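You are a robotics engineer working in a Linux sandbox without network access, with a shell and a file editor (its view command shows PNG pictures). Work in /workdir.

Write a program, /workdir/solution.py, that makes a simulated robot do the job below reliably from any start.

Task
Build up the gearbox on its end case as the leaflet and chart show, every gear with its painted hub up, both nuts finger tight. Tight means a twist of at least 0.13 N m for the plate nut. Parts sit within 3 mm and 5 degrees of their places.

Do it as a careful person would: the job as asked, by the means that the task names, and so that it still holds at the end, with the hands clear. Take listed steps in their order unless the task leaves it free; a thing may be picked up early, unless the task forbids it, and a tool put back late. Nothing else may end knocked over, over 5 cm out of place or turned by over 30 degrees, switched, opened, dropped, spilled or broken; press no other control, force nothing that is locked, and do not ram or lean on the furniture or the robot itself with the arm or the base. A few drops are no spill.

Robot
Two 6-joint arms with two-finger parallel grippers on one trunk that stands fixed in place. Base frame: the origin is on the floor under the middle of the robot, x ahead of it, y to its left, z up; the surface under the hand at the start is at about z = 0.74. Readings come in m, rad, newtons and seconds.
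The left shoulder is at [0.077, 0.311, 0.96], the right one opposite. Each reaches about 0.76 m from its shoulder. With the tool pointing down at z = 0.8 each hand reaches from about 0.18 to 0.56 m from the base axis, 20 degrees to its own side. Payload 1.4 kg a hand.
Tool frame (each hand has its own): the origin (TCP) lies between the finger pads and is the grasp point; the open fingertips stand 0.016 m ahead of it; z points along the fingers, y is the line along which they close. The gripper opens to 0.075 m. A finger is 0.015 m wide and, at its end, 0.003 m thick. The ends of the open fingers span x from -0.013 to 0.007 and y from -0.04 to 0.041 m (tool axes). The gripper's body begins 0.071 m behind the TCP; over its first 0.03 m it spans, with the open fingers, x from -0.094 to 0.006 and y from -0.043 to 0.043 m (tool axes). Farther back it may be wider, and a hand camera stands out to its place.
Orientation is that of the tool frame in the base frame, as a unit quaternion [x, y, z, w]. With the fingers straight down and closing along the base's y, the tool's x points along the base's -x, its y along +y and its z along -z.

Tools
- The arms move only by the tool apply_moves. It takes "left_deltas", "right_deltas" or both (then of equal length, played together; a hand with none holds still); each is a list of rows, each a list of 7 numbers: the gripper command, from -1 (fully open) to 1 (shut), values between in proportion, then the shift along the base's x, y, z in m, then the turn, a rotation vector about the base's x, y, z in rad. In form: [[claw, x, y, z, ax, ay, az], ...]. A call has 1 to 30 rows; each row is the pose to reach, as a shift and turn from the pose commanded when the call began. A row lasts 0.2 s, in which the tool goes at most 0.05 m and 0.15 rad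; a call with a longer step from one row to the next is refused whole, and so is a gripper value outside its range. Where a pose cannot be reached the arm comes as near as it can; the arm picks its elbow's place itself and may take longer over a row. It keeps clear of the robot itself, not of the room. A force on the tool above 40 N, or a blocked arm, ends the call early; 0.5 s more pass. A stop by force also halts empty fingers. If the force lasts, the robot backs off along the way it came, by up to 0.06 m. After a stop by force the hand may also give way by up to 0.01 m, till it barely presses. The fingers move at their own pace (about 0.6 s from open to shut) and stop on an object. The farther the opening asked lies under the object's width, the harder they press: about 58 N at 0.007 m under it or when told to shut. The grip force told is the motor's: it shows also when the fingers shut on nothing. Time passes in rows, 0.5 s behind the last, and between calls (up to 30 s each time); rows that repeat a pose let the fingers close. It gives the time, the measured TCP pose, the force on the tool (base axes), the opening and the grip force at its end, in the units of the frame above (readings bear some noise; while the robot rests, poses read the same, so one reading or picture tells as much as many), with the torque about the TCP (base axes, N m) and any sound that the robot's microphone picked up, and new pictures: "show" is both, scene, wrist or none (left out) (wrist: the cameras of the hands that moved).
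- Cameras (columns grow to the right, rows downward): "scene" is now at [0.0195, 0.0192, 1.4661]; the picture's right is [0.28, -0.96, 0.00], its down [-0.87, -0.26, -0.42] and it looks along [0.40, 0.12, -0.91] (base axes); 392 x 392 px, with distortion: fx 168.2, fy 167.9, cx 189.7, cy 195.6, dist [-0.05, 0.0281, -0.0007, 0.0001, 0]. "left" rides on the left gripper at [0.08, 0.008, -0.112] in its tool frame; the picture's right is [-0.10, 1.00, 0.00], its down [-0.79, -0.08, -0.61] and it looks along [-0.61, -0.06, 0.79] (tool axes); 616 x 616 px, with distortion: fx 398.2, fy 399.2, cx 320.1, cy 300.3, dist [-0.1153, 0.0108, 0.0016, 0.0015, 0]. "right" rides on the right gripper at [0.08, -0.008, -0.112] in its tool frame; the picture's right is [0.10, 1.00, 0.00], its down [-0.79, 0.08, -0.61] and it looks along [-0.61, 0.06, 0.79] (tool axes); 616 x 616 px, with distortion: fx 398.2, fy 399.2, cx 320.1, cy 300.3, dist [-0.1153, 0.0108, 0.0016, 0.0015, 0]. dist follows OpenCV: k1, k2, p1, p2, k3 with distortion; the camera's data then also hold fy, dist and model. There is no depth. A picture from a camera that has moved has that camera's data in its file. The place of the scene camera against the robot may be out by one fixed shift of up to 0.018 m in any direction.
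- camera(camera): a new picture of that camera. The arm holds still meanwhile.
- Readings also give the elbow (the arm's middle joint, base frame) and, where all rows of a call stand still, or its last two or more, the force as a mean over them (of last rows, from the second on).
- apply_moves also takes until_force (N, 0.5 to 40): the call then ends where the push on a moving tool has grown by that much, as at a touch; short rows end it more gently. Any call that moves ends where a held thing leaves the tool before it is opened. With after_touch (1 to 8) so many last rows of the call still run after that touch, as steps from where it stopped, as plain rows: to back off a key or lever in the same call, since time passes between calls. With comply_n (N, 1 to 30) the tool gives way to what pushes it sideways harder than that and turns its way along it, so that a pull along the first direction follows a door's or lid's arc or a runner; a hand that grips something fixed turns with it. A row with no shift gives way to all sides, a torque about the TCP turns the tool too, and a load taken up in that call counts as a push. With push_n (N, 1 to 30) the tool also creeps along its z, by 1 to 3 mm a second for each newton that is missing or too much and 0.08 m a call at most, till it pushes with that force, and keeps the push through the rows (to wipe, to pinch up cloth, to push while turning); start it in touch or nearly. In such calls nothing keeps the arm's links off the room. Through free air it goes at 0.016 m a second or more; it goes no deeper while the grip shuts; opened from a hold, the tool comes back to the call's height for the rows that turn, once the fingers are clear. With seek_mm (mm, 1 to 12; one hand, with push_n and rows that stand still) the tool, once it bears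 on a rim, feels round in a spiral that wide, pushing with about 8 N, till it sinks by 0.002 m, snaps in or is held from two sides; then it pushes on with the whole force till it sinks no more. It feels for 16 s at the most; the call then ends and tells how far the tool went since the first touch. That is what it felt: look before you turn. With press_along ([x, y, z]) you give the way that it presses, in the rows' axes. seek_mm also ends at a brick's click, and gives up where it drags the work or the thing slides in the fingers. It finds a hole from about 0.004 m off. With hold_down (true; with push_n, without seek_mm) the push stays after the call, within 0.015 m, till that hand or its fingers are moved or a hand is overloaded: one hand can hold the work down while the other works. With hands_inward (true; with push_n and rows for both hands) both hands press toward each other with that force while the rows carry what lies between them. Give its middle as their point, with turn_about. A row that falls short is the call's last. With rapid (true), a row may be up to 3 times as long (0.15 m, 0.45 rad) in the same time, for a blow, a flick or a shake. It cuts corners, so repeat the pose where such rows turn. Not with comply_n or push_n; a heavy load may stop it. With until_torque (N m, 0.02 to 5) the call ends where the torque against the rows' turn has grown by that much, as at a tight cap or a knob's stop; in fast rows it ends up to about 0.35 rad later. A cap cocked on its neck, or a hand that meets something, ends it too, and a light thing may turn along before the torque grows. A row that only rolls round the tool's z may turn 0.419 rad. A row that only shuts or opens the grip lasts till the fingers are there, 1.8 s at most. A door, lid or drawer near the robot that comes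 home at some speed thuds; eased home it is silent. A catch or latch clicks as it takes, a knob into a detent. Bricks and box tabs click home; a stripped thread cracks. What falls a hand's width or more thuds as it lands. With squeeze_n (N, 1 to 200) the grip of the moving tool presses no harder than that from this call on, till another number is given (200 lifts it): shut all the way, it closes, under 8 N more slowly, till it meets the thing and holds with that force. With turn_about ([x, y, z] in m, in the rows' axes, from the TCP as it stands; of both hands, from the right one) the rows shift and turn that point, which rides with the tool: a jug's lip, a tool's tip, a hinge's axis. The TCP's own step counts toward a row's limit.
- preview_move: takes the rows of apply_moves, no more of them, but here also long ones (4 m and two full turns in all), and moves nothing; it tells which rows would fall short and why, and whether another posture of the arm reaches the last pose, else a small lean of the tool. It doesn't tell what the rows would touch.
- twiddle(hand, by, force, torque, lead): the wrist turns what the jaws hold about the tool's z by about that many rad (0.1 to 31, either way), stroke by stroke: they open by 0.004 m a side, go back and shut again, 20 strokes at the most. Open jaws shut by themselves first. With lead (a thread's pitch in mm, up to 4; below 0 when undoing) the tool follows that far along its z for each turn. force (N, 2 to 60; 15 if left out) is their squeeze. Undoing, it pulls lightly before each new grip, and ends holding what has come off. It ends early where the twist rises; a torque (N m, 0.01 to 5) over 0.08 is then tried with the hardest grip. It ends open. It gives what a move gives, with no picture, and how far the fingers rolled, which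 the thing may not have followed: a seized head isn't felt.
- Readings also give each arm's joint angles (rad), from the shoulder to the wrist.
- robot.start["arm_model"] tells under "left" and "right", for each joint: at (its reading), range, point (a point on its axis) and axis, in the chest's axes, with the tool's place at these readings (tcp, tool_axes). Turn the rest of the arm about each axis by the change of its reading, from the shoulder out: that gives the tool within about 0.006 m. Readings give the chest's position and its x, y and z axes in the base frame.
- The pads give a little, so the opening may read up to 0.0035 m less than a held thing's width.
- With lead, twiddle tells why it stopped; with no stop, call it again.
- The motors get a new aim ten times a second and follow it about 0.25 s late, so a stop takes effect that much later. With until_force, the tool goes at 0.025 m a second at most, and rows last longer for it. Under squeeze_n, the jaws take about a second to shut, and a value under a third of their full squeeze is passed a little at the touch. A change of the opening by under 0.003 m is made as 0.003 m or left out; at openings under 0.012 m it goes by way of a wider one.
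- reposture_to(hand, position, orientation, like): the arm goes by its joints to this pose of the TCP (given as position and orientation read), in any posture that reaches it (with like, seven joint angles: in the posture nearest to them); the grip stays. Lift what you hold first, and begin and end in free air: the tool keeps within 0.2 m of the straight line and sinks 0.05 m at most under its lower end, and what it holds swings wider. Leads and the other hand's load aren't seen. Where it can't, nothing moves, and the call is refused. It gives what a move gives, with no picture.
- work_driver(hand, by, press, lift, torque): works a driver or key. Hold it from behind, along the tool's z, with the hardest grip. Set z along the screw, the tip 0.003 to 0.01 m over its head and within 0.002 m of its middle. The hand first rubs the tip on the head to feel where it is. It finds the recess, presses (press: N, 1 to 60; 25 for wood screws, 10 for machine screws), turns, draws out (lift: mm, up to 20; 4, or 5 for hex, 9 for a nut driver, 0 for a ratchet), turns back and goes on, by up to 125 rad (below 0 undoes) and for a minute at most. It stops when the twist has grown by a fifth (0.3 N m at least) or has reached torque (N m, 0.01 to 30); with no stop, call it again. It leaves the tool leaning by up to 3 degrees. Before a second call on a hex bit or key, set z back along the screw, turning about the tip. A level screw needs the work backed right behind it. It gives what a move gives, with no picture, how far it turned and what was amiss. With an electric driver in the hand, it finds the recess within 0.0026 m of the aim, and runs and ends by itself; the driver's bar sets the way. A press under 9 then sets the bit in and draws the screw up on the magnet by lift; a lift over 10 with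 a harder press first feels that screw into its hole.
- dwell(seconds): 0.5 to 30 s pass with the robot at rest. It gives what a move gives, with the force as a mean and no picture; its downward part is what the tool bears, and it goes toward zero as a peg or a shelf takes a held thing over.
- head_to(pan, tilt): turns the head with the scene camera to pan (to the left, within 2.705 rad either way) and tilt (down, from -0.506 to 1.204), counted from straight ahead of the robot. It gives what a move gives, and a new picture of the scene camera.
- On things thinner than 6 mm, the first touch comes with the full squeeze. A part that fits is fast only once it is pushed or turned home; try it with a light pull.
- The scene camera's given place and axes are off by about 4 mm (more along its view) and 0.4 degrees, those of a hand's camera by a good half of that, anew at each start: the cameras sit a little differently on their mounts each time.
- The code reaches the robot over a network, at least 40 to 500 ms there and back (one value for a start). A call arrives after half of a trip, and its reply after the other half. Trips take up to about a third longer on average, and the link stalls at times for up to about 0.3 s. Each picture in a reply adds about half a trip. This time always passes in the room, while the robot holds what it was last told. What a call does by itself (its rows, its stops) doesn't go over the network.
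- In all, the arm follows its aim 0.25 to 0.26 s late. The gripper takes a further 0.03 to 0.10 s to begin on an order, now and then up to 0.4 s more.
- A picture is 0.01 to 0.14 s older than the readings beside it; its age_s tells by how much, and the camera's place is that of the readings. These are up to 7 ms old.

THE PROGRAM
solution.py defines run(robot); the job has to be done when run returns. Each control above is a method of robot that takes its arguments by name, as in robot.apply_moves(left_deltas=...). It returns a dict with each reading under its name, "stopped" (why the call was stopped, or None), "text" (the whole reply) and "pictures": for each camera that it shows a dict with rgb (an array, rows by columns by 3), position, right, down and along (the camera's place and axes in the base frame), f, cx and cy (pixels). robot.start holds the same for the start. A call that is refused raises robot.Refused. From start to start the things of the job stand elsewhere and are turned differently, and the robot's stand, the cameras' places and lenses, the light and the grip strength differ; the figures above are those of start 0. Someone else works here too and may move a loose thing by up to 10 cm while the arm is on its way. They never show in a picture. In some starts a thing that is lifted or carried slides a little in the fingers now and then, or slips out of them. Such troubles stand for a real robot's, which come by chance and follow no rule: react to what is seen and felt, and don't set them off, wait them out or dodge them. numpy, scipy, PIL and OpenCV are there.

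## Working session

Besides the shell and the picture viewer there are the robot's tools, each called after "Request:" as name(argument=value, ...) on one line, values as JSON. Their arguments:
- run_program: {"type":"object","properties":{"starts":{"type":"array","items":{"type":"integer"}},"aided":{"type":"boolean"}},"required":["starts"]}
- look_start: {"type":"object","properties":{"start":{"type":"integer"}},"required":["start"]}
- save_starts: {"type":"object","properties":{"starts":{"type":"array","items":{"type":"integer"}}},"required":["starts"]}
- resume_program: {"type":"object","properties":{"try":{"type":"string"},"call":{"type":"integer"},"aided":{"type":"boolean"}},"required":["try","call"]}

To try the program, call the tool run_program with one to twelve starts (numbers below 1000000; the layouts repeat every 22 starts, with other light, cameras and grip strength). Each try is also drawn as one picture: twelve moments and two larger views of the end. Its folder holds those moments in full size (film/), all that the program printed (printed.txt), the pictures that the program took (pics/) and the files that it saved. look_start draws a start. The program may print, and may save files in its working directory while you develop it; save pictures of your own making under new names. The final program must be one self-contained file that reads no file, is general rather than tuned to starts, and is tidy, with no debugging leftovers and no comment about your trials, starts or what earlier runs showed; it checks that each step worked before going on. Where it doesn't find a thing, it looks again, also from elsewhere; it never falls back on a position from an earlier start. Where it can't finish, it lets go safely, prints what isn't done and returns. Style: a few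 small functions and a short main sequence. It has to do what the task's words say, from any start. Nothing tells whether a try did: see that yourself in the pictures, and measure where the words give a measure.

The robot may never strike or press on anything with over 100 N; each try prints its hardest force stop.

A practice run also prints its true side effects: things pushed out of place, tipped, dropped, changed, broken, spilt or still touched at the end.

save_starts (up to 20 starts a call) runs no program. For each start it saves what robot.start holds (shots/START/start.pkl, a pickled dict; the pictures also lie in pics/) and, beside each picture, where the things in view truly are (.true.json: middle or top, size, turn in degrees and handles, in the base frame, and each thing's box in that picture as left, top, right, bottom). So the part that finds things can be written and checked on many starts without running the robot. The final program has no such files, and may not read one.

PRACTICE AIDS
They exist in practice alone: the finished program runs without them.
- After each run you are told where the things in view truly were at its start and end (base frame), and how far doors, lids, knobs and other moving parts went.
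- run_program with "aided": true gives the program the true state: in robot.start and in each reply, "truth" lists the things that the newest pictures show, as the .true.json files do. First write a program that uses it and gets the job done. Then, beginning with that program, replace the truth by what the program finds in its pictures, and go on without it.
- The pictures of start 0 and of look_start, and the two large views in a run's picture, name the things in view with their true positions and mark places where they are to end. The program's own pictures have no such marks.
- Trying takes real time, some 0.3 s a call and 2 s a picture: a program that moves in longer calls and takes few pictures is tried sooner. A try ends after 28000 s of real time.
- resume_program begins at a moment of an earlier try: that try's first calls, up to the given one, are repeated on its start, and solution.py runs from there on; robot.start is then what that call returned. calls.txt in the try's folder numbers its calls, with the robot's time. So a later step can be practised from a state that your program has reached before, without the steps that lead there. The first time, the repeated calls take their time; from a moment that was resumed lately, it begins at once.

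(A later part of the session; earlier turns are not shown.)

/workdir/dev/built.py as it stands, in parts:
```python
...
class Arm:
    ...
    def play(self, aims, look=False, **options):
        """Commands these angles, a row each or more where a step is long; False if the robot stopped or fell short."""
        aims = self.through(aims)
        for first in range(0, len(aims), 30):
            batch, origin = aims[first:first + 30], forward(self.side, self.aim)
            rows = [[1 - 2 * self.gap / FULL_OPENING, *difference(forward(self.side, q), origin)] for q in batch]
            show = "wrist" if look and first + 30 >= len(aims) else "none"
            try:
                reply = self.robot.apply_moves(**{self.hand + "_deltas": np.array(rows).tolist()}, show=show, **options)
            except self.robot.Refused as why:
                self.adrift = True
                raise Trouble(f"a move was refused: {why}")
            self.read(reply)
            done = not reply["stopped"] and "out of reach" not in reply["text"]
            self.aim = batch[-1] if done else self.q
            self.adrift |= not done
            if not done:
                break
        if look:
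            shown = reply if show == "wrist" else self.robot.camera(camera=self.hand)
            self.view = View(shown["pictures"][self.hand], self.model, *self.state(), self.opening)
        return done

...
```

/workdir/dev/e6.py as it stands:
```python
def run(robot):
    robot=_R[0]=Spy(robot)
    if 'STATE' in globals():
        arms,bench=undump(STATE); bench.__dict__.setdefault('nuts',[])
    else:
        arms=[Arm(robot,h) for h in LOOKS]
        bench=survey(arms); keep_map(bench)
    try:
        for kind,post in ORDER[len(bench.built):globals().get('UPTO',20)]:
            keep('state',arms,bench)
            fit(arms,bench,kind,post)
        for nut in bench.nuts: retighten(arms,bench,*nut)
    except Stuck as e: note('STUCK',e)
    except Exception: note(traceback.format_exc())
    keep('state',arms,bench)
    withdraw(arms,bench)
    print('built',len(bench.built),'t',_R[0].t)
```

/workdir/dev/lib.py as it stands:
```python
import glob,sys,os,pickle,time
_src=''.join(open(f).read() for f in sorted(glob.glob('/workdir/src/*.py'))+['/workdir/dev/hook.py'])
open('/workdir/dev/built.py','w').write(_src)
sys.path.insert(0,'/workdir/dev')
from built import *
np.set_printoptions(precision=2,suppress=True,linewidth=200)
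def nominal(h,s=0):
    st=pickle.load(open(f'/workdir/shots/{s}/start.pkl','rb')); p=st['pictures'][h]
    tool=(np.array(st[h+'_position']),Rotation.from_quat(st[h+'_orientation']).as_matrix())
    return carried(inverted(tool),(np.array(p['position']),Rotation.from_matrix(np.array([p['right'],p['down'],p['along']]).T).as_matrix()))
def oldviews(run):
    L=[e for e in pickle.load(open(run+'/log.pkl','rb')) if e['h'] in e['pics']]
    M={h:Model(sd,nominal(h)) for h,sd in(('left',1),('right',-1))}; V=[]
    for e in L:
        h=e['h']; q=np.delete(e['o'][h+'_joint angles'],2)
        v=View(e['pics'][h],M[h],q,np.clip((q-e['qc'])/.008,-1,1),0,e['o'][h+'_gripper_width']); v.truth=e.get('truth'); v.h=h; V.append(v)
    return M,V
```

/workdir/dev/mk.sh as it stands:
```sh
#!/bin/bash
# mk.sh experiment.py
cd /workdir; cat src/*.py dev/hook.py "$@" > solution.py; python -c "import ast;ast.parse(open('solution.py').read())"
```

Request:
resume_program(try="058_start84", call=408)

```text
start 84: the program ran to its end; ended at 1162 s after 65 calls; force stops 0; side effects: none; picture: runs/061_start84/film.png
truly, at the start (base frame, m): eighteen tooth gear middle [0.59, 0.433, 0.75], turned -26.0 degrees; forty tooth gear middle [0.605, 0.581, 0.75], turned -48.0 degrees; twenty-three tooth gear middle [0.478, 0.558, 0.75], turned 110.0 degrees; spacer sleeve middle [0.348, -0.048, 0.745], turned 43.0 degrees; synchro hub middle [0.404, -0.197, 0.745], turned 14.0 degrees; twenty-three tooth gear middle [0.392, 0.339, 0.75], turned -150.0 degrees; thirty-five tooth gear middle [0.391, 0.439, 0.75], turned -153.0 degrees; spacer sleeve middle [0.687, 0.058, 0.745], turned 80.0 degrees; spacer sleeve middle [0.543, -0.166, 0.745], turned -167.0 degrees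; twenty-seven tooth gear middle [0.376, 0.582, 0.75], turned 81.0 degrees; thirty-one tooth gear middle [0.493, 0.469, 0.75], turned 86.0 degrees; spacer sleeve middle [0.358, -0.128, 0.745], turned -76.0 degrees; synchro hub middle [0.311, 0.085, 0.745], turned 55.0 degrees; thirty-one tooth gear middle [0.687, 0.204, 0.75], turned 74.0 degrees; twenty-seven tooth gear middle [0.501, 0.384, 0.75], turned 164.0 degrees; sealed bearing middle [0.654, -0.057, 0.746], turned -9.0 degrees
truly, at the end (base frame, m): eighteen tooth gear middle [0.5, 0.189, 0.78], turned -54.0 degrees; forty tooth gear middle [0.5, 0.131, 0.78], turned -67.0 degrees; twenty-three tooth gear middle [0.465, 0.209, 0.78], turned 79.0 degrees; synchro hub middle [0.5, 0.131, 0.855], turned 3.0 degrees; twenty-three tooth gear middle [0.5, 0.189, 0.81], turned -167.0 degrees; thirty-five tooth gear middle [0.5, 0.131, 0.81], turned -165.0 degrees; twenty-seven tooth gear middle [0.5, 0.189, 0.84], turned 10.0 degrees; thirty-one tooth gear middle [0.5, 0.131, 0.84], turned 58.0 degrees; synchro hub middle [0.5, 0.131, 0.795], turned 24.0 degrees; thirty-one tooth gear middle [0.5, 0.189, 0.87], turned 67.0 degrees; twenty-seven tooth gear middle [0.5, 0.131, 0.87], turned 132.0 degrees; sealed bearing middle [0.5, 0.131, 0.886], turned 32.0 degrees; sealed bearing middle [0.5, 0.189, 0.886], turned 90.0 degrees; bearing plate middle [0.5, 0.16, 0.888], turned -90.0 degrees; plate nut middle [0.384, -0.361, 0.747], turned -41.0 degrees; plate nut middle [0.431, -0.102, 0.747], turned -88.0 degrees
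built 18 t 1161.6
```

```bash
cd /workdir && dev/mk.sh dev/e6.py && rm -rf src_062 && cp -r src src_062 && df -h . | tail -1
```

```text
/dev/vda        252G   23G   59G  29% /
```

Request:
run_program(starts=[93,95,96,97,98,99,100,101,102,103,104,105])

```text
start 93: the program ran to its end; ended at 1710 s after 680 calls; force stops 0; side effects: none; picture: runs/062_start93/film.png
truly, at the start (base frame, m): eighteen tooth gear middle [0.666, 0.542, 0.75], turned 30.0 degrees; forty tooth gear middle [0.592, 0.655, 0.75], turned -43.0 degrees; twenty-three tooth gear middle [0.472, 0.578, 0.75], turned -64.0 degrees; spacer sleeve middle [0.371, 0.046, 0.745], turned -57.0 degrees; synchro hub middle [0.389, -0.131, 0.745], turned -151.0 degrees; twenty-three tooth gear middle [0.412, 0.355, 0.75], turned 179.0 degrees; thirty-five tooth gear middle [0.411, 0.46, 0.75], turned -72.0 degrees; spacer sleeve middle [0.414, -0.368, 0.745], turned 43.0 degrees; spacer sleeve middle [0.709, -0.2, 0.745], turned -138.0 degrees; twenty-seven tooth gear middle [0.381, 0.562, 0.75], turned -51.0 degrees; thirty-one tooth gear middle [0.6, 0.446, 0.75], turned 69.0 degrees; spacer sleeve middle [0.705, -0.311, 0.745], turned 179.0 degrees; synchro hub middle [0.358, -0.293, 0.745], turned -141.0 degrees; thirty-one tooth gear middle [0.673, 0.335, 0.75], turned -18.0 degrees; twenty-seven tooth gear middle [0.544, 0.362, 0.75], turned 179.0 degrees; sealed bearing middle [0.588, -0.151, 0.746], turned -78.0 degrees
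truly, at the end (base frame, m): eighteen tooth gear middle [0.5, 0.189, 0.78], turned -76.0 degrees; forty tooth gear middle [0.5, 0.131, 0.78], turned -69.0 degrees; twenty-three tooth gear middle [0.464, 0.21, 0.78], turned -105.0 degrees; synchro hub middle [0.5, 0.131, 0.795], turned -168.0 degrees; twenty-three tooth gear middle [0.5, 0.189, 0.81], turned 155.0 degrees; thirty-five tooth gear middle [0.5, 0.131, 0.81], turned -98.0 degrees; twenty-seven tooth gear middle [0.5, 0.189, 0.84], turned -120.0 degrees; thirty-one tooth gear middle [0.5, 0.131, 0.84], turned 48.0 degrees; synchro hub middle [0.5, 0.131, 0.855], turned -87.0 degrees; thirty-one tooth gear middle [0.5, 0.189, 0.87], turned -35.0 degrees; twenty-seven tooth gear middle [0.5, 0.131, 0.87], turned 150.0 degrees; sealed bearing middle [0.5, 0.189, 0.886], turned -35.0 degrees; sealed bearing middle [0.5, 0.131, 0.886], turned -122.0 degrees; bearing plate middle [0.5, 0.161, 0.888], turned -91.0 degrees; plate nut middle [0.5, 0.068, 0.899], turned -130.0 degrees; plate nut middle [0.5, 0.252, 0.899], turned 70.0 degrees
built 20 t 1710.1

start 95: the program ran to its end; ended at 1561 s after 642 calls; force stops 0; side effects: none; picture: runs/062_start95/film.png
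truly, at the start (base frame, m): eighteen tooth gear middle [0.625, 0.402, 0.75], turned 149.0 degrees; forty tooth gear middle [0.633, 0.612, 0.75], turned 158.0 degrees; twenty-three tooth gear middle [0.512, 0.587, 0.75], turned -38.0 degrees; spacer sleeve middle [0.378, 0.188, 0.745], turned -80.0 degrees; synchro hub middle [0.547, -0.319, 0.745], turned -75.0 degrees; twenty-three tooth gear middle [0.447, 0.35, 0.75], turned -11.0 degrees; thirty-five tooth gear middle [0.417, 0.458, 0.75], turned 11.0 degrees; spacer sleeve middle [0.373, 0.053, 0.745], turned 117.0 degrees; spacer sleeve middle [0.354, -0.218, 0.745], turned -139.0 degrees; twenty-seven tooth gear middle [0.366, 0.575, 0.75], turned 92.0 degrees; thirty-one tooth gear middle [0.544, 0.448, 0.75], turned 100.0 degrees; spacer sleeve middle [0.396, -0.125, 0.745], turned -115.0 degrees; synchro hub middle [0.711, 0.093, 0.745], turned 132.0 degrees; thirty-one tooth gear middle [0.653, 0.292, 0.75], turned 120.0 degrees; twenty-seven tooth gear middle [0.543, 0.341, 0.75], turned 164.0 degrees; sealed bearing middle [0.33, -0.144, 0.746], turned 98.0 degrees
truly, at the end (base frame, m): eighteen tooth gear middle [0.5, 0.188, 0.78], turned 55.0 degrees; forty tooth gear middle [0.5, 0.131, 0.78], turned 130.0 degrees; twenty-three tooth gear middle [0.5, 0.189, 0.81], turned -77.0 degrees; synchro hub middle [0.5, 0.131, 0.795], turned -78.0 degrees; twenty-three tooth gear middle [0.464, 0.209, 0.78], turned -31.0 degrees; thirty-five tooth gear middle [0.5, 0.131, 0.81], turned -10.0 degrees; twenty-seven tooth gear middle [0.5, 0.189, 0.84], turned 12.0 degrees; thirty-one tooth gear middle [0.5, 0.131, 0.84], turned 76.0 degrees; synchro hub middle [0.5, 0.131, 0.855], turned 128.0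 degrees; thirty-one tooth gear middle [0.5, 0.189, 0.87], turned 114.0 degrees; twenty-seven tooth gear middle [0.5, 0.131, 0.87], turned 138.0 degrees; sealed bearing middle [0.5, 0.189, 0.886], turned 119.0 degrees; sealed bearing middle [0.5, 0.131, 0.886], turned -112.0 degrees; bearing plate middle [0.5, 0.16, 0.888], turned -90.0 degrees; plate nut middle [0.5, 0.068, 0.899], turned 112.0 degrees; plate nut middle [0.5, 0.252, 0.899], turned 132.0 degrees
built 20 t 1560.6

start 96: the program ran to its end; ended at 1601 s after 617 calls; force stops 0; side effects: none; picture: runs/062_start96/film.png
truly, at the start (base frame, m): eighteen tooth gear middle [0.582, 0.22, 0.75], turned 62.0 degrees; forty tooth gear middle [0.644, 0.413, 0.75], turned -104.0 degrees; twenty-three tooth gear middle [0.524, 0.423, 0.75], turned -44.0 degrees; spacer sleeve middle [0.449, -0.456, 0.745], turned -121.0 degrees; synchro hub middle [0.569, -0.42, 0.745], turned -167.0 degrees; twenty-three tooth gear middle [0.355, 0.176, 0.75], turned 33.0 degrees; thirty-five tooth gear middle [0.397, 0.303, 0.75], turned 107.0 degrees; spacer sleeve middle [0.405, -0.315, 0.745], turned -75.0 degrees; spacer sleeve middle [0.717, -0.224, 0.745], turned 3.0 degrees; twenty-seven tooth gear middle [0.421, 0.426, 0.75], turned 104.0 degrees; thirty-one tooth gear middle [0.583, 0.311, 0.75], turned -4.0 degrees; spacer sleeve middle [0.482, -0.321, 0.745], turned -50.0 degrees; synchro hub middle [0.368, -0.011, 0.745], turned -100.0 degrees; thirty-one tooth gear middle [0.653, -0.072, 0.75], turned -87.0 degrees; twenty-seven tooth gear middle [0.507, 0.215, 0.75], turned 23.0 degrees; sealed bearing middle [0.344, -0.251, 0.746], turned 25.0 degrees
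truly, at the end (base frame, m): eighteen tooth gear middle [0.5, 0.039, 0.78], turned -11.0 degrees; forty tooth gear middle [0.5, -0.019, 0.78], turned -128.0 degrees; twenty-three tooth gear middle [0.465, 0.059, 0.78], turned -76.0 degrees; synchro hub middle [0.5, -0.019, 0.795], turned -51.0 degrees; twenty-three tooth gear middle [0.5, 0.039, 0.81], turned 48.0 degrees; thirty-five tooth gear middle [0.5, -0.019, 0.81], turned 121.0 degrees; twenty-seven tooth gear middle [0.5, -0.019, 0.87], turned 47.0 degrees; thirty-one tooth gear middle [0.5, -0.019, 0.84], turned -20.0 degrees; spacer sleeve middle [0.5, 0.039, 0.795], turned -34.0 degrees; synchro hub middle [0.5, -0.019, 0.855], turned -96.0 degrees; thirty-one tooth gear middle [0.5, 0.039, 0.87], turned -70.0 degrees; twenty-seven tooth gear middle [0.5, 0.039, 0.84], turned -20.0 degrees; sealed bearing middle [0.5, -0.019, 0.886], turned 50.0 degrees; sealed bearing middle [0.5, 0.039, 0.886], turned 37.0 degrees; bearing plate middle [0.5, 0.009, 0.888], turned -90.0 degrees; plate nut middle [0.5, -0.082, 0.899], turned -16.0 degrees
Trying again: the orange gear is not where it seemed to be
built 20 t 1601.2

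start 97: the program ran to its end; ended at 1614 s after 637 calls; force stops 0; side effects: none; picture: runs/062_start97/film.png
truly, at the start (base frame, m): eighteen tooth gear middle [0.688, 0.424, 0.75], turned -87.0 degrees; forty tooth gear middle [0.62, 0.515, 0.75], turned 107.0 degrees; twenty-three tooth gear middle [0.488, 0.517, 0.75], turned 113.0 degrees; spacer sleeve middle [0.502, -0.068, 0.745], turned -82.0 degrees; synchro hub middle [0.651, -0.283, 0.745], turned 39.0 degrees; twenty-three tooth gear middle [0.378, 0.297, 0.75], turned 25.0 degrees; thirty-five tooth gear middle [0.415, 0.394, 0.75], turned 166.0 degrees; spacer sleeve middle [0.569, -0.231, 0.745], turned -140.0 degrees; spacer sleeve middle [0.347, -0.185, 0.745], turned -106.0 degrees; twenty-seven tooth gear middle [0.412, 0.55, 0.75], turned 89.0 degrees; thirty-one tooth gear middle [0.635, 0.342, 0.75], turned 73.0 degrees; spacer sleeve middle [0.4, -0.423, 0.745], turned 67.0 degrees; synchro hub middle [0.463, -0.307, 0.745], turned 111.0 degrees; thirty-one tooth gear middle [0.647, 0.18, 0.75], turned -163.0 degrees; twenty-seven tooth gear middle [0.54, 0.341, 0.75], turned 172.0 degrees; sealed bearing middle [0.367, 0.082, 0.746], turned 42.0 degrees
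truly, at the end (base frame, m): eighteen tooth gear middle [0.5, 0.139, 0.78], turned -177.0 degrees; forty tooth gear middle [0.5, 0.081, 0.78], turned 103.0 degrees; twenty-three tooth gear middle [0.464, 0.16, 0.78], turned 81.0 degrees; synchro hub middle [0.5, 0.08, 0.795], turned 100.0 degrees; twenty-three tooth gear middle [0.5, 0.138, 0.81], turned 13.0 degrees; thirty-five tooth gear middle [0.5, 0.081, 0.81], turned 153.0 degrees; spacer sleeve middle [0.5, 0.139, 0.825], turned -72.0 degrees; twenty-seven tooth gear middle [0.5, 0.081, 0.87], turned 27.0 degrees; thirty-one tooth gear middle [0.5, 0.081, 0.84], turned 64.0 degrees; synchro hub middle [0.5, 0.081, 0.855], turned 161.0 degrees; thirty-one tooth gear middle [0.5, 0.139, 0.87], turned -157.0 degrees; twenty-seven tooth gear middle [0.5, 0.139, 0.84], turned 140.0 degrees; sealed bearing middle [0.5, 0.081, 0.886], turned 51.0 degrees; sealed bearing middle [0.5, 0.139, 0.886], turned 88.0 degrees; bearing plate middle [0.5, 0.11, 0.888], turned -90.0 degrees; plate nut middle [0.5, 0.018, 0.899], turned 56.0 degrees
  ! 40 stopped in row 6 (left hand): the held thing left the tool; the commanded pose is now the 
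Trying again: the red gear slipped out
Trying again: the white gear is not where it seemed to be
  ! 332 stopped in row 17 (right hand): the held thing left the tool; the commanded pose is now th
Trying again: the plate slipped out
  ! 632 stopped in row 2 (right hand): the held thing left the tool; the commanded pose is now the
built 20 t 1613.6

start 98: the program ran to its end; ended at 1904 s after 705 calls; force stops 0; side effects: none; picture: runs/062_start98/film.png
truly, at the start (base frame, m): eighteen tooth gear middle [0.607, 0.442, 0.75], turned 35.0 degrees; forty tooth gear middle [0.559, 0.589, 0.75], turned 62.0 degrees; twenty-three tooth gear middle [0.384, 0.624, 0.75], turned 105.0 degrees; spacer sleeve middle [0.484, -0.079, 0.745], turned 91.0 degrees; synchro hub middle [0.531, -0.292, 0.745], turned -113.0 degrees; twenty-three tooth gear middle [0.417, 0.401, 0.75], turned 0.0 degrees; thirty-five tooth gear middle [0.31, 0.502, 0.75], turned 29.0 degrees; spacer sleeve middle [0.344, -0.159, 0.745], turned 153.0 degrees; spacer sleeve middle [0.587, -0.194, 0.745], turned -15.0 degrees; twenty-seven tooth gear middle [0.31, 0.613, 0.75], turned 6.0 degrees; thirty-one tooth gear middle [0.423, 0.529, 0.75], turned -100.0 degrees; spacer sleeve middle [0.463, -0.215, 0.745], turned 5.0 degrees; synchro hub middle [0.519, 0.062, 0.745], turned 66.0 degrees; thirty-one tooth gear middle [0.568, 0.356, 0.75], turned 164.0 degrees; twenty-seven tooth gear middle [0.273, 0.292, 0.75], turned 165.0 degrees; sealed bearing middle [0.529, -0.196, 0.746], turned -84.0 degrees
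truly, at the end (base frame, m): forty tooth gear middle [0.4, 0.181, 0.78], turned 43.0 degrees; twenty-three tooth gear middle [0.365, 0.26, 0.78], turned 35.0 degrees; twenty-three tooth gear middle [0.4, 0.239, 0.81], turned -18.0 degrees; thirty-five tooth gear middle [0.4, 0.181, 0.81], turned -6.0 degrees; twenty-seven tooth gear middle [0.4, 0.238, 0.84], turned -78.0 degrees; thirty-one tooth gear middle [0.4, 0.181, 0.84], turned -135.0 degrees; thirty-one tooth gear middle [0.4, 0.239, 0.87], turned 140.0 degrees; twenty-seven tooth gear middle [0.4, 0.181, 0.87], turned -159.0 degrees; sealed bearing middle [0.4, 0.181, 0.886], turned 12.0 degrees; sealed bearing middle [0.4, 0.239, 0.886], turned -174.0 degrees; bearing plate middle [0.4, 0.21, 0.888], turned 90.0 degrees; plate nut middle [0.4, 0.302, 0.899], turned 80.0 degrees; plate nut middle [0.4, 0.118, 0.899], turned -168.0 degrees
  ! 87 stopped in row 7 (left hand): the held thing left the tool; the commanded pose is now the 
Trying again: the sleeve slipped out
Trying again: the brass hub cannot be brought to its place in this hold
  ! 236 stopped in row 5 (left hand): the held thing left the tool; the commanded pose is now the 
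Trying again: the brass hub slipped out
Trying again: the bearing cannot be brought to its place in this hold
  ! 370 stopped in row 8 (left hand): the held thing left the tool; the commanded pose is now the 
Trying again: the bearing slipped out
built 20 t 1904.0

start 99: the program ran to its end; ended at 1927 s after 768 calls; force stops 1, the hardest at 40 N; side effects: none; picture: runs/062_start99/film.png
truly, at the start (base frame, m): eighteen tooth gear middle [0.688, 0.265, 0.75], turned -57.0 degrees; forty tooth gear middle [0.587, 0.542, 0.75], turned 110.0 degrees; twenty-three tooth gear middle [0.542, 0.388, 0.75], turned 175.0 degrees; spacer sleeve middle [0.717, -0.272, 0.745], turned -143.0 degrees; synchro hub middle [0.467, -0.399, 0.745], turned -83.0 degrees; twenty-three tooth gear middle [0.377, 0.277, 0.75], turned -166.0 degrees; thirty-five tooth gear middle [0.447, 0.371, 0.75], turned 94.0 degrees; spacer sleeve middle [0.356, -0.265, 0.745], turned -33.0 degrees; spacer sleeve middle [0.554, -0.418, 0.745], turned -81.0 degrees; twenty-seven tooth gear middle [0.44, 0.495, 0.75], turned 68.0 degrees; thirty-one tooth gear middle [0.596, 0.258, 0.75], turned -103.0 degrees; spacer sleeve middle [0.718, -0.21, 0.745], turned 89.0 degrees; synchro hub middle [0.38, 0.099, 0.745], turned 170.0 degrees; thirty-one tooth gear middle [0.668, 0.087, 0.75], turned -52.0 degrees; twenty-seven tooth gear middle [0.484, 0.276, 0.75], turned 166.0 degrees; sealed bearing middle [0.626, -0.139, 0.746], turned -108.0 degrees
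truly, at the end (base frame, m): eighteen tooth gear middle [0.5, 0.089, 0.78], turned -62.0 degrees; forty tooth gear middle [0.5, 0.031, 0.78], turned 77.0 degrees; twenty-three tooth gear middle [0.465, 0.11, 0.78], turned 152.0 degrees; spacer sleeve middle [0.5, 0.089, 0.825], turned -71.0 degrees; synchro hub middle [0.5, 0.031, 0.855], turned -11.0 degrees; twenty-three tooth gear middle [0.5, 0.089, 0.81], turned -173.0 degrees; thirty-five tooth gear middle [0.5, 0.031, 0.81], turned 81.0 degrees; spacer sleeve middle [0.5, 0.089, 0.795], turned 21.0 degrees; twenty-seven tooth gear middle [0.5, 0.089, 0.84], turned 16.0 degrees; thirty-one tooth gear middle [0.5, 0.031, 0.84], turned -107.0 degrees; spacer sleeve middle [0.5, 0.089, 0.855], turned 129.0 degrees; synchro hub middle [0.5, 0.031, 0.795], turned 128.0 degrees; thirty-one tooth gear middle [0.5, 0.089, 0.87], turned -43.0 degrees; twenty-seven tooth gear middle [0.5, 0.031, 0.87], turned 138.0 degrees; sealed bearing middle [0.5, 0.089, 0.886], turned -83.0 degrees; sealed bearing middle [0.5, 0.031, 0.886], turned 179.0 degrees
Trying again: the sleeve cannot be brought to its place in this hold
  ! 233 stopped in row 3 (left hand): the force on the tool passed its limit at 40 N (the readings
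Trying again: the plate lies askew
Trying again: the plate is not where it seemed to be
Trying again: the plate is not where it seemed to be
Trying again: the plate is not where it seemed to be
Trying again: the plate is not where it seemed to be
  ! 680 stopped in row 3 (right hand): the held thing left the tool; the commanded pose is now the
built 20 t 1926.8

start 100: the program ran to its end; ended at 3045 s after 1036 calls; force stops 0; side effects: none; picture: runs/062_start100/film.png
truly, at the start (base frame, m): eighteen tooth gear middle [0.677, 0.44, 0.75], turned 159.0 degrees; forty tooth gear middle [0.6, 0.575, 0.75], turned -150.0 degrees; twenty-three tooth gear middle [0.498, 0.594, 0.75], turned -15.0 degrees; spacer sleeve middle [0.34, 0.027, 0.745], turned -87.0 degrees; synchro hub middle [0.397, -0.037, 0.745], turned 171.0 degrees; twenty-three tooth gear middle [0.39, 0.318, 0.75], turned -128.0 degrees; thirty-five tooth gear middle [0.386, 0.425, 0.75], turned 40.0 degrees; spacer sleeve middle [0.489, -0.348, 0.745], turned -17.0 degrees; twenty-seven tooth gear middle [0.415, 0.596, 0.75], turned 105.0 degrees; thirty-one tooth gear middle [0.513, 0.457, 0.75], turned 102.0 degrees; spacer sleeve middle [0.356, -0.313, 0.745], turned 142.0 degrees; synchro hub middle [0.599, -0.182, 0.745], turned -156.0 degrees; thirty-one tooth gear middle [0.658, 0.302, 0.75], turned 116.0 degrees; twenty-seven tooth gear middle [0.509, 0.367, 0.75], turned -171.0 degrees; sealed bearing middle [0.526, -0.036, 0.746], turned -170.0 degrees; sealed bearing middle [0.446, -0.226, 0.746], turned -158.0 degrees
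truly, at the end (base frame, m): forty tooth gear middle [0.5, 0.131, 0.78], turned -169.0 degrees; twenty-three tooth gear middle [0.464, 0.209, 0.78], turned -57.0 degrees; synchro hub middle [0.5, 0.131, 0.795], turned 152.0 degrees; twenty-three tooth gear middle [0.5, 0.189, 0.81], turned -144.0 degrees; thirty-five tooth gear middle [0.5, 0.131, 0.81], turned 17.0 degrees; thirty-one tooth gear middle [0.5, 0.131, 0.84], turned 76.0 degrees; thirty-one tooth gear middle [0.5, 0.189, 0.87], turned 101.0 degrees; twenty-seven tooth gear middle [0.5, 0.189, 0.84], turned 150.0 degrees; sealed bearing middle [0.5, 0.131, 0.886], turned -154.0 degrees; sealed bearing middle [0.5, 0.189, 0.886], turned -119.0 degrees; bearing plate middle [0.499, 0.16, 0.888], turned 90.0 degrees; plate nut middle [0.413, -0.155, 0.747], turned -44.0 degrees
Trying again: the plate lies askew
Trying again: the plate slipped out
Trying again: the plate is not where it seemed to be
Trying again: the plate is not where it seemed to be
Trying again: the plate is not where it seemed to be
Trying again: the plate is not where it seemed to be
Trying again: the plate is not where it seemed to be
Trying again: the plate is not where it seemed to be
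STUCK the plate cannot be brought to its place
built 17 t 3045.0

start 101: the program ran to its end; ended at 1607 s after 641 calls; force stops 0; side effects: none; picture: runs/062_start101/film.png
truly, at the start (base frame, m): eighteen tooth gear middle [0.597, 0.535, 0.75], turned -107.0 degrees; forty tooth gear middle [0.666, 0.66, 0.75], turned -90.0 degrees; twenty-three tooth gear middle [0.466, 0.604, 0.75], turned 62.0 degrees; spacer sleeve middle [0.388, -0.125, 0.745], turned 126.0 degrees; synchro hub middle [0.628, 0.141, 0.745], turned -100.0 degrees; twenty-three tooth gear middle [0.351, 0.324, 0.75], turned 3.0 degrees; thirty-five tooth gear middle [0.386, 0.498, 0.75], turned -79.0 degrees; spacer sleeve middle [0.386, -0.181, 0.745], turned -59.0 degrees; spacer sleeve middle [0.553, -0.184, 0.745], turned 146.0 degrees; twenty-seven tooth gear middle [0.364, 0.615, 0.75], turned 64.0 degrees; thirty-one tooth gear middle [0.509, 0.511, 0.75], turned 85.0 degrees; spacer sleeve middle [0.587, -0.241, 0.745], turned -65.0 degrees; synchro hub middle [0.509, -0.084, 0.745], turned -81.0 degrees; thirty-one tooth gear middle [0.637, 0.287, 0.75], turned -107.0 degrees; twenty-seven tooth gear middle [0.541, 0.424, 0.75], turned 168.0 degrees; sealed bearing middle [0.446, -0.208, 0.746], turned 175.0 degrees
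truly, at the end (base frame, m): eighteen tooth gear middle [0.5, 0.239, 0.78], turned -143.0 degrees; forty tooth gear middle [0.5, 0.181, 0.78], turned -121.0 degrees; twenty-three tooth gear middle [0.465, 0.26, 0.78], turned 28.0 degrees; synchro hub middle [0.5, 0.181, 0.855], turned -99.0 degrees; twenty-three tooth gear middle [0.5, 0.239, 0.81], turned -9.0 degrees; thirty-five tooth gear middle [0.5, 0.181, 0.81], turned -108.0 degrees; twenty-seven tooth gear middle [0.5, 0.239, 0.84], turned -20.0 degrees; thirty-one tooth gear middle [0.5, 0.181, 0.84], turned 53.0 degrees; synchro hub middle [0.5, 0.181, 0.795], turned -102.0 degrees; thirty-one tooth gear middle [0.5, 0.239, 0.87], turned -91.0 degrees; twenty-seven tooth gear middle [0.5, 0.181, 0.87], turned 139.0 degrees; sealed bearing middle [0.5, 0.239, 0.886], turned -144.0 degrees; sealed bearing middle [0.5, 0.181, 0.886], turned -9.0 degrees; bearing plate middle [0.5, 0.211, 0.888], turned -90.0 degrees; plate nut middle [0.5, 0.118, 0.899], turned -180.0 degrees; plate nut middle [0.5, 0.302, 0.899], turned 89.0 degrees
built 20 t 1607.3

start 102: the program ran to its end; ended at 1735 s after 656 calls; force stops 0; side effects: none; picture: runs/062_start102/film.png
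truly, at the start (base frame, m): eighteen tooth gear middle [0.714, 0.285, 0.75], turned 37.0 degrees; forty tooth gear middle [0.642, 0.503, 0.75], turned -93.0 degrees; twenty-three tooth gear middle [0.513, 0.491, 0.75], turned -81.0 degrees; spacer sleeve middle [0.357, 0.096, 0.745], turned 117.0 degrees; synchro hub middle [0.641, -0.197, 0.745], turned -115.0 degrees; twenty-three tooth gear middle [0.382, 0.28, 0.75], turned 19.0 degrees; thirty-five tooth gear middle [0.392, 0.398, 0.75], turned -64.0 degrees; spacer sleeve middle [0.434, -0.136, 0.745], turned 130.0 degrees; spacer sleeve middle [0.617, -0.018, 0.745], turned -125.0 degrees; twenty-seven tooth gear middle [0.441, 0.498, 0.75], turned 88.0 degrees; thirty-one tooth gear middle [0.493, 0.397, 0.75], turned 95.0 degrees; spacer sleeve middle [0.345, -0.107, 0.745], turned 76.0 degrees; synchro hub middle [0.353, 0.002, 0.745], turned 42.0 degrees; thirty-one tooth gear middle [0.664, 0.141, 0.75], turned 150.0 degrees; twenty-seven tooth gear middle [0.55, 0.308, 0.75], turned 138.0 degrees; sealed bearing middle [0.528, -0.44, 0.746], turned 159.0 degrees
truly, at the end (base frame, m): eighteen tooth gear middle [0.5, 0.139, 0.78], turned 14.0 degrees; forty tooth gear middle [0.5, 0.081, 0.78], turned -102.0 degrees; twenty-three tooth gear middle [0.465, 0.16, 0.78], turned -109.0 degrees; synchro hub middle [0.5, 0.081, 0.855], turned -86.0 degrees; twenty-three tooth gear middle [0.5, 0.139, 0.81], turned 15.0 degrees; thirty-five tooth gear middle [0.5, 0.081, 0.81], turned -80.0 degrees; twenty-seven tooth gear middle [0.5, 0.139, 0.84], turned 36.0 degrees; thirty-one tooth gear middle [0.5, 0.081, 0.84], turned 81.0 degrees; spacer sleeve middle [0.5, 0.139, 0.795], turned 126.0 degrees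; synchro hub middle [0.5, 0.081, 0.795], turned 12.0 degrees; thirty-one tooth gear middle [0.5, 0.139, 0.87], turned 160.0 degrees; twenty-seven tooth gear middle [0.5, 0.081, 0.87], turned 111.0 degrees; sealed bearing middle [0.5, 0.081, 0.886], turned -146.0 degrees; sealed bearing middle [0.5, 0.139, 0.886], turned 173.0 degrees; bearing plate middle [0.5, 0.109, 0.888], turned 89.0 degrees; plate nut middle [0.5, 0.018, 0.899], turned 45.0 degrees
Trying again: the blue gear is not where it seemed to be
Trying again: the brass hub cannot be brought to its place in this hold
built 20 t 1734.6

start 103: the program ran to its end; ended at 1592 s after 656 calls; force stops 0; side effects: none; picture: runs/062_start103/film.png
truly, at the start (base frame, m): eighteen tooth gear middle [0.548, 0.486, 0.75], turned 29.0 degrees; forty tooth gear middle [0.526, 0.64, 0.75], turned 20.0 degrees; twenty-three tooth gear middle [0.4, 0.579, 0.75], turned -46.0 degrees; spacer sleeve middle [0.239, 0.19, 0.745], turned 25.0 degrees; synchro hub middle [0.418, -0.247, 0.745], turned 81.0 degrees; twenty-three tooth gear middle [0.271, 0.315, 0.75], turned 145.0 degrees; thirty-five tooth gear middle [0.305, 0.519, 0.75], turned 150.0 degrees; spacer sleeve middle [0.618, -0.051, 0.745], turned -52.0 degrees; spacer sleeve middle [0.355, -0.177, 0.745], turned -161.0 degrees; twenty-seven tooth gear middle [0.288, 0.657, 0.75], turned -101.0 degrees; thirty-one tooth gear middle [0.421, 0.489, 0.75], turned 106.0 degrees; spacer sleeve middle [0.296, -0.047, 0.745], turned -122.0 degrees; synchro hub middle [0.559, 0.158, 0.745], turned -73.0 degrees; thirty-one tooth gear middle [0.52, 0.262, 0.75], turned -131.0 degrees; twenty-seven tooth gear middle [0.468,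 0.383, 0.75], turned -106.0 degrees; sealed bearing middle [0.291, -0.253, 0.746], turned -45.0 degrees
truly, at the end (base frame, m): eighteen tooth gear middle [0.4, 0.239, 0.78], turned 4.0 degrees; forty tooth gear middle [0.4, 0.181, 0.78], turned -13.0 degrees; twenty-three tooth gear middle [0.364, 0.259, 0.78], turned -107.0 degrees; synchro hub middle [0.4, 0.181, 0.855], turned 160.0 degrees; twenty-three tooth gear middle [0.4, 0.239, 0.81], turned 81.0 degrees; thirty-five tooth gear middle [0.4, 0.181, 0.81], turned 94.0 degrees; twenty-seven tooth gear middle [0.4, 0.239, 0.84], turned 166.0 degrees; thirty-one tooth gear middle [0.4, 0.181, 0.84], turned 72.0 degrees; thirty-one tooth gear middle [0.4, 0.239, 0.87], turned -106.0 degrees; twenty-seven tooth gear middle [0.4, 0.181, 0.87], turned -139.0 degrees; sealed bearing middle [0.4, 0.239, 0.886], turned -10.0 degrees; sealed bearing middle [0.4, 0.181, 0.886], turned 98.0 degrees; bearing plate middle [0.4, 0.211, 0.888], turned 90.0 degrees; plate nut middle [0.4, 0.118, 0.899], turned -8.0 degrees; plate nut middle [0.4, 0.302, 0.899], turned 20.0 degrees
  ! 41 stopped in row 7 (left hand): the held thing left the tool; the commanded pose is now the 
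Trying again: the red gear slipped out
Trying again: the brass hub cannot be brought to its place in this hold
Trying again: the nut cannot be brought to its place in this hold
built 20 t 1592.0

start 104: the program ran to its end; ended at 1133 s after 372 calls; force stops 0; side effects: gb bearing1 is still touched; picture: runs/062_start104/film.png
truly, at the start (base frame, m): forty tooth gear middle [0.54, 0.696, 0.75], turned 106.0 degrees; twenty-three tooth gear middle [0.415, 0.53, 0.75], turned -46.0 degrees; spacer sleeve middle [0.389, -0.283, 0.745], turned -34.0 degrees; synchro hub middle [0.616, 0.088, 0.745], turned 7.0 degrees; twenty-three tooth gear middle [0.376, 0.407, 0.75], turned -2.0 degrees; thirty-five tooth gear middle [0.319, 0.485, 0.75], turned -6.0 degrees; spacer sleeve middle [0.226, -0.045, 0.745], turned 67.0 degrees; spacer sleeve middle [0.382, -0.092, 0.745], turned -175.0 degrees; twenty-seven tooth gear middle [0.33, 0.616, 0.75], turned 98.0 degrees; thirty-one tooth gear middle [0.499, 0.503, 0.75], turned 106.0 degrees; spacer sleeve middle [0.553, -0.031, 0.745], turned 101.0 degrees; synchro hub middle [0.435, -0.189, 0.745], turned 67.0 degrees; thirty-one tooth gear middle [0.54, 0.308, 0.75], turned -57.0 degrees; twenty-seven tooth gear middle [0.466, 0.411, 0.75], turned 175.0 degrees; sealed bearing middle [0.255, -0.242, 0.746], turned 40.0 degrees; sealed bearing middle [0.564, -0.153, 0.746], turned -55.0 degrees
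truly, at the end (base frame, m): forty tooth gear middle [0.4, 0.181, 0.78], turned 79.0 degrees; synchro hub middle [0.4, 0.181, 0.795], turned -61.0 degrees; thirty-five tooth gear middle [0.4, 0.181, 0.81], turned -48.0 degrees; sealed bearing middle [0.201, 0.039, 0.746], turned -23.0 degrees; bearing plate middle [0.372, 0.014, 0.745], turned -7.0 degrees; plate nut middle [0.537, -0.289, 0.747], turned 50.0 degrees; plate nut middle [0.323, -0.224, 0.747], turned -95.0 degrees
Trying again: the yellow gear is not where it seemed to be
  ! 141 stopped in row 6 (right hand): the held thing left the tool; the commanded pose is now the
Trying again: the sleeve slipped out
  ! 193 stopped in row 7 (left hand): the held thing left the tool; the commanded pose is now the 
Trying again: the green gear slipped out
  ! 217 stopped in row 6 (left hand): the held thing left the tool; the commanded pose is now the 
Trying again: the brass hub slipped out
Trying again: the bearing cannot be brought to its place in this hold
  ! 308 stopped in row 12 (right hand): the held thing left the tool; the commanded pose is now th
Trying again: the bearing slipped out
Trying again: the left arm has no free way
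Trying again: the left arm has no free way
Trying again: the left arm has no free way
Trying again: the left arm has no free way
Trying again: the left arm has no free way
Trying again: the left arm has no free way
Trying again: the left arm has no free way
Trying again: the left arm has no free way
Trying again: the left arm has no free way
Trying again: the left arm has no free way
Trying again: the left arm has no free way
Trying again: the left arm has no free way
Trying again: the left arm has no free way
Trying again: the left arm has no free way
Trying again: the left arm has no free way
Trying again: the left arm has no free way
Trying again: the left arm has no free way
Trying again: the left arm has no free way
Trying again: the left arm has no free way
Trying again: the left arm has no free way
Trying again: the left arm has no free way
Trying again: the left arm has no free way
Trying again: the left arm has no free way
Trying again: the left arm has no free way
Trying again: the left arm has no free way
Trying again: the left arm has no free way
Trying again: the left arm has no free way
Trying again: the left arm has no free way
STUCK the bearing cannot be brought to its place
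built 16 t 1132.5

start 105: the program ran to its end; ended at 1843 s after 655 calls; force stops 0; side effects: none; picture: runs/062_start105/film.png
truly, at the start (base frame, m): eighteen tooth gear middle [0.575, 0.537, 0.75], turned -24.0 degrees; forty tooth gear middle [0.567, 0.678, 0.75], turned -105.0 degrees; twenty-three tooth gear middle [0.451, 0.639, 0.75], turned -52.0 degrees; spacer sleeve middle [0.56, -0.085, 0.745], turned -105.0 degrees; synchro hub middle [0.357, -0.117, 0.745], turned -104.0 degrees; twenty-three tooth gear middle [0.298, 0.396, 0.75], turned -171.0 degrees; thirty-five tooth gear middle [0.345, 0.484, 0.75], turned 21.0 degrees; spacer sleeve middle [0.416, -0.198, 0.745], turned 11.0 degrees; twenty-seven tooth gear middle [0.353, 0.619, 0.75], turned 68.0 degrees; spacer sleeve middle [0.561, -0.303, 0.745], turned 89.0 degrees; synchro hub middle [0.465, -0.106, 0.745], turned 110.0 degrees; thirty-one tooth gear middle [0.587, 0.192, 0.75], turned -159.0 degrees; twenty-seven tooth gear middle [0.499, 0.451, 0.75], turned -174.0 degrees; sealed bearing middle [0.624, -0.065, 0.746], turned -108.0 degrees; sealed bearing middle [0.612, 0.024, 0.746], turned 139.0 degrees; bearing plate middle [0.439, 0.029, 0.745], turned 5.0 degrees
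truly, at the end (base frame, m): eighteen tooth gear middle [0.45, 0.239, 0.78], turned -58.0 degrees; forty tooth gear middle [0.45, 0.181, 0.78], turned -127.0 degrees; twenty-three tooth gear middle [0.414, 0.259, 0.78], turned -93.0 degrees; twenty-three tooth gear middle [0.45, 0.239, 0.81], turned 136.0 degrees; thirty-five tooth gear middle [0.45, 0.181, 0.81], turned -7.0 degrees; twenty-seven tooth gear middle [0.45, 0.239, 0.84], turned -4.0 degrees; thirty-one tooth gear middle [0.45, 0.239, 0.87], turned -1.0 degrees; synchro hub middle [0.45, 0.181, 0.855], turned 100.0 degrees; thirty-one tooth gear middle [0.45, 0.181, 0.84], turned -127.0 degrees; twenty-seven tooth gear middle [0.45, 0.181, 0.87], turned 150.0 degrees; sealed bearing middle [0.45, 0.239, 0.886], turned -68.0 degrees; sealed bearing middle [0.45, 0.181, 0.886], turned 149.0 degrees; bearing plate middle [0.45, 0.211, 0.888], turned -90.0 degrees; plate nut middle [0.45, 0.118, 0.899], turned 174.0 degrees; plate nut middle [0.45, 0.302, 0.899], turned 19.0 degrees
  ! 351 stopped in row 9 (right hand): the held thing left the tool; the commanded pose is now the
Trying again: the nut slipped out
  ! 361 stopped in row 20 (right hand): the held thing left the tool; the commanded pose is now th
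Trying again: the nut slipped out
built 20 t 1843.1
```

```bash
cd /workdir && for r in 062_start99 062_start100; do echo == $r; grep -B22 -A24 "plate lies askew" runs/$r/log.txt | grep -v "room\|loc " | sed 's/  */ /g; s/apply_moves//; s/_deltas//' | cut -c1-110; done
```

```text
== 062_start99
312 794.2  {'left': 6, 'show': 'none'} None []
# landed [-0.4 -1.3 1.5 0.2 4.5 2.1]
313 795.6  {'left': 3, 'show': 'none', 'squeeze_n': 200} None []
# down [-0.2 -1.1 1.5 1.5 3.3 3.1] width 13.9 [-0.3, 0.6, 2.2]
314 801.8  {'left': 26, 'show': 'none'} None []
315 804.2  {'left': 9, 'show': 'wrist'} None []
# held 0.71 [-0.9 -0.3 1.4 -5.4 0.9 -4.1]
# case 0.69 [-2.6 2.2 0.5 3.7 5.1 1.4]
316 806.8  {'left': 9, 'show': 'none'} None []
# poise [-1. 0.8 8.4] [ 4.7 0.9 0.9 -3.4 -1. 3.8]
317 809.2  {'left': 9, 'show': 'none'} None []
# poise [ 0. -0.8 8.1] [ 4.3 -0.4 2. -4.1 -1.2 3.2]
318 811.0  {'left': 6, 'show': 'none'} None []
# at [-0.8 -1. -7.7 2. 16.1 6.6]
319 817.4  {'left': 29, 'show': 'none'} None []
# on [ -0.6 -0. -12.2 -3. 7.4 3.5] [1.7, -1.4, -2.4]
320 818.4  {'left': 2, 'show': 'none'} None []
321 819.4  {'left': 2, 'show': 'none'} None []
322 820.6  {'left': 3, 'show': 'wrist'} None []
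# seat 0.10 [ 0.6 -0.2 -0.3 -0. 0. 0. ]
323 822.4  {'left': 3, 'show': 'none'} None []
# Trying again: the plate lies askew
# stand plate [368.8 225.5 758.4] [34.9 0. ]
324 826.9  {'left': 15, 'show': 'none'} None []
325 829.3  {'left': 9, 'show': 'none'} None []
326 831.2  {'left': 6, 'show': 'none'} None []
327 832.6  {'left': 3, 'show': 'none'} None []
328 833.8  {'left': 3, 'show': 'none'} None []
# > plate left True cost 1.2 [25. -0.] [381.8 222. ]
329 837.2  {'left': 14, 'show': 'wrist'} None []
# see 0.45 None None
# Trying again: the plate is not where it seemed to be
330 843.5  {'left': 20, 'show': 'wrist'} None []
331 847.4  {'left': 15, 'show': 'wrist'} None []
# found plate 0.39 [390. 211.7 740. ]
# > plate left True cost 1.5 [35. 3.] [390. 211.7]
332 853.9  {'left': 13, 'show': 'wrist'} None []
== 062_start100
354 957.4  {'left': 6, 'show': 'none'} None []
# landed [-0.9 -1.9 0.8 -3.3 2.2 1.1]
355 958.8  {'left': 3, 'show': 'none', 'squeeze_n': 200} None []
# down [-0.5 -1. 0.6 -1. 3.3 5.1] width 14.0 [-3.2, 5.4, 1.3]
356 963.4  {'left': 19, 'show': 'none'} None []
357 965.8  {'left': 9, 'show': 'wrist'} None []
# held 0.72 [ -1.7 -0.3 0.3 -10.1 -2.2 0.9]
# case 0.80 [-1.9 0.1 0.2 1.5 0.7 -1. ]
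358 968.6  {'left': 9, 'show': 'none'} None []
# poise [-0.7 1.8 8.5] [-0.2 4.2 -1.3 2.5 -2.9 1.7]
359 971.1  {'left': 9, 'show': 'none'} None []
# poise [ 0.7 -0.2 7.9] [-0.3 2.5 0.6 1.3 -3.5 1.7]
360 973.0  {'left': 6, 'show': 'none'} None []
# at [ 0.6 -1. -2.3 0.3 11.7 0. ]
361 979.5  {'left': 29, 'show': 'none'} None []
# on [ -0.2 -0. -11.7 3.5 3.6 2.5] [3.4, -0.9, -1.0]
362 980.5  {'left': 2, 'show': 'none'} None []
363 981.6  {'left': 2, 'show': 'none'} None []
364 982.9  {'left': 3, 'show': 'wrist'} None []
# seat 0.29 [-0.5 0.6 0.4 -0. 0. 0. ]
365 984.8  {'left': 3, 'show': 'none'} None []
# Trying again: the plate lies askew
# stand plate [345.7 325.5 757. ] [24.9 -0. ]
366 989.6  {'left': 16, 'show': 'none'} None []
# Trying again: the plate slipped out
367 993.1  {'left': 14, 'show': 'wrist'} None []
368 996.3  {'left': 11, 'show': 'wrist'} None []
# found plate 0.07 [647. 91.2 740. ]
369 1003.0  {'left': 13, 'show': 'none'} None []
370 1004.0  {'right': 2, 'show': 'none'} None []
371 1004.9 reposture_to {'hand': 'right', 'position': [0.2549294529502871, -0.3387067719570594, 1.002466284179
372 1007.8  {'right': 11, 'show': 'wrist'} None []
373 1011.8  {'right': 15, 'show': 'wrist'} None []
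374 1016.2  {'right': 17, 'show': 'none'} None []
375 1017.4  {'left': 2, 'show': 'none'} None []
```

```bash
cd /workdir && grep -B42 -m1 -A6 "no free way" runs/062_start104/log.txt | grep -v "loc " | sed 's/  */ /g; s/apply_moves//; s/_deltas//' | cut -c1-110; tail -8 runs/062_start104/log.txt | cut -c1-100
```

```text
# see 0.92 bearing [ 1.4 -1.5 -0.3 -0. -0. -0. ]
356 1075.6  {'left': 5, 'show': 'none'} None []
357 1078.3  {'left': 9, 'show': 'none'} None []
# poise [ 1.4 -0.2 11.8] [ 2.3 1.1 3.1 -0.6 -2.5 2.5]
358 1080.6  {'left': 6, 'show': 'none'} None []
# landed [ 0.2 0.2 -0.1 6.1 8.7 3.7]
359 1082.4  {'left': 3, 'show': 'none', 'squeeze_n': 200} None []
# down [ 0.5 0.4 -0.1 7.2 7.3 4.5] width 40.5 [-1.3, 1.6, 2.4]
# room 20
360 1086.8  {'left': 17, 'show': 'none'} None []
361 1089.5  {'left': 9, 'show': 'wrist'} None []
# held 0.87 [ 0.6 0.1 0. 2. 0.8 -0.9]
# case 0.81 [-0.5 0.8 0.7 1.3 -0.2 0.8]
362 1092.5  {'left': 9, 'show': 'none'} None []
# poise [-0.2 0.8 8.3] [ 2.9 2.4 1.9 -0.7 -3.6 2.7]
363 1094.6  {'left': 6, 'show': 'none'} None []
# at [-0.4 -0.8 -7.7 5.6 22.9 -1. ]
364 1101.3  {'left': 29, 'show': 'none'} None []
# on [ -0.3 1.2 -10.3 -0.7 1.5 1.5] [2.0, -0.4, -0.8]
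365 1102.6  {'left': 2, 'show': 'none'} None []
# low [-0.3 -0.3 -0.5 -2.7 2.1 0.3] [0.1, 0.6, 1.2]
366 1104.4  {'left': 3, 'show': 'wrist'} None []
# seat 0.94 [-0.7 0. -0.5 -0. 0. -0. ]
367 1106.1  {'left': 3, 'show': 'none'} None []
# > bearing left False cost 3.5 [-20. -38.3] [204.2 41.6]
# room 6
368 1116.0  {'left': 16, 'show': 'wrist'} None []
# see 0.79 bearing [-11.1 1. -1.5 -0. -0. -0. ]
# > bearing left False cost 4.1 [-20. -10.2] [193.1 42.6]
# room 5
369 1126.1  {'left': 18, 'show': 'wrist'} None []
# see 0.95 bearing [-0. 0.2 0.5 0. 0. -0. ]
370 1128.4  {'left': 5, 'show': 'none'} None []
371 1130.7  {'left': 7, 'show': 'none'} None []
# landed [ 1.5 -2.1 1.1 -0.3 -4. -5.3]
372 1132.5  {'left': 3, 'show': 'none', 'squeeze_n': 200} None []
# down [ 0.9 -2. 0.8 1.9 1.1 -4.6] width 40.2 [-2.8, 2.8, 4.1]
# stand bearing [253.6 93.3 757.3] [-20.1 -61.5]
# room -8
# Trying again: the left arm has no free way
# stand bearing [253.6 93.3 757.3] [-20.1 -61.5]
# room -8
# Trying again: the left arm has no free way
# stand bearing [253.6 93.3 757.3] [-20.1 -61.5]
# room -8
# Trying again: the left arm has no free way
# Trying again: the left arm has no free way
# STUCK the bearing cannot be brought to its place
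#    stand bearing [254.7 331.  757.3] [-20.1  52.5]
#   room -8
#    stand bearing [254.7 331.  757.3] [-20.1  52.5]
#   room -8
#    stand bearing [254.7 331.  757.3] [-20.1  52.5]
#   room -8
```

```bash
cd /workdir && cat dev/ov.py; python dev/ov.py 2 200 1.6 runs/062_start99/k315_over.pkl runs/062_start99/k322_after.pkl runs/062_start100/k357_over.pkl runs/062_start100/k364_after.pkl
```

```text
import sys; sys.path.insert(0,'/workdir/dev')
from lib import *
def crop(view,centre,sets,half=70,sc=4,label='',gamma=.7):
    c=np.clip(view.project(centre[None])[0].astype(int),half,616-half); x0,y0=c-half
    im=cv2.resize(view.rgb[y0:y0+2*half,x0:x0+2*half],None,fx=sc,fy=sc,interpolation=cv2.INTER_CUBIC)
    im=np.ascontiguousarray((255*(im[...,::-1]/255.)**gamma).astype(np.uint8))
    for pts,col in sets:
        for p in view.project(pts): cv2.circle(im,tuple(np.rint((p-(x0,y0)+.5)*sc-.5).astype(int).tolist()),1,col,-1)
    im=np.ascontiguousarray(im[::-1,::-1]); cv2.putText(im,label,(3,14),0,.5,(0,0,255),1); return im
def sheet(ims,cols,out='/workdir/pics/m.png'):
    ims=list(ims)
    while len(ims)%cols: ims.append(ims[0]*0)
    cv2.imwrite(out,np.vstack([np.hstack(ims[i:i+cols]) for i in range(0,len(ims),cols)]))
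def outl(view,kind,pose): return placed(pose,part_outline(kind,placed(inverted(pose),view.pose[0]))[:,:3])
def caseo(view,case): return placed(case,case_outline(placed(inverted(case),view.pose[0]))[:,:3])
def show(f,**k):
    o=undump(f); v=o[0]; lab=f.split('/')[-2][4:]+f.split('/')[-1][:-4]
    if '_see' in f or '_grip' in f: return crop(v,o[1].pose[0]+UP*.01,[(outl(v,o[1].kind,o[1].pose),(255,0,255))],label=lab,**k)
    if '_over' in f:
        P=carried(v.tool(),o[1].pose); return crop(v,P[0],[(outl(v,o[1].kind,P),(255,0,255)),(caseo(v,o[2]),(0,255,0))],label=lab,**k)
    if '_after' in f: return crop(v,o[1][-1].pose[0]+UP*.01,[(outl(v,o[1][-1].kind,o[1][-1].pose),(255,0,255)),(caseo(v,o[2]),(0,255,0))],label=lab,**k)
if __name__=='__main__':
    cols,half,sc=map(int,sys.argv[1:4])
    sheet([show(f,half=half,sc=sc) for f in sys.argv[4:]],cols)Traceback (most recent call last):
  File "/workdir/dev/ov.py", line 23, in <module>
    cols,half,sc=map(int,sys.argv[1:4])
    ^^^^^^^^^^^^
ValueError: invalid literal for int() with base 10: '1.6'
```

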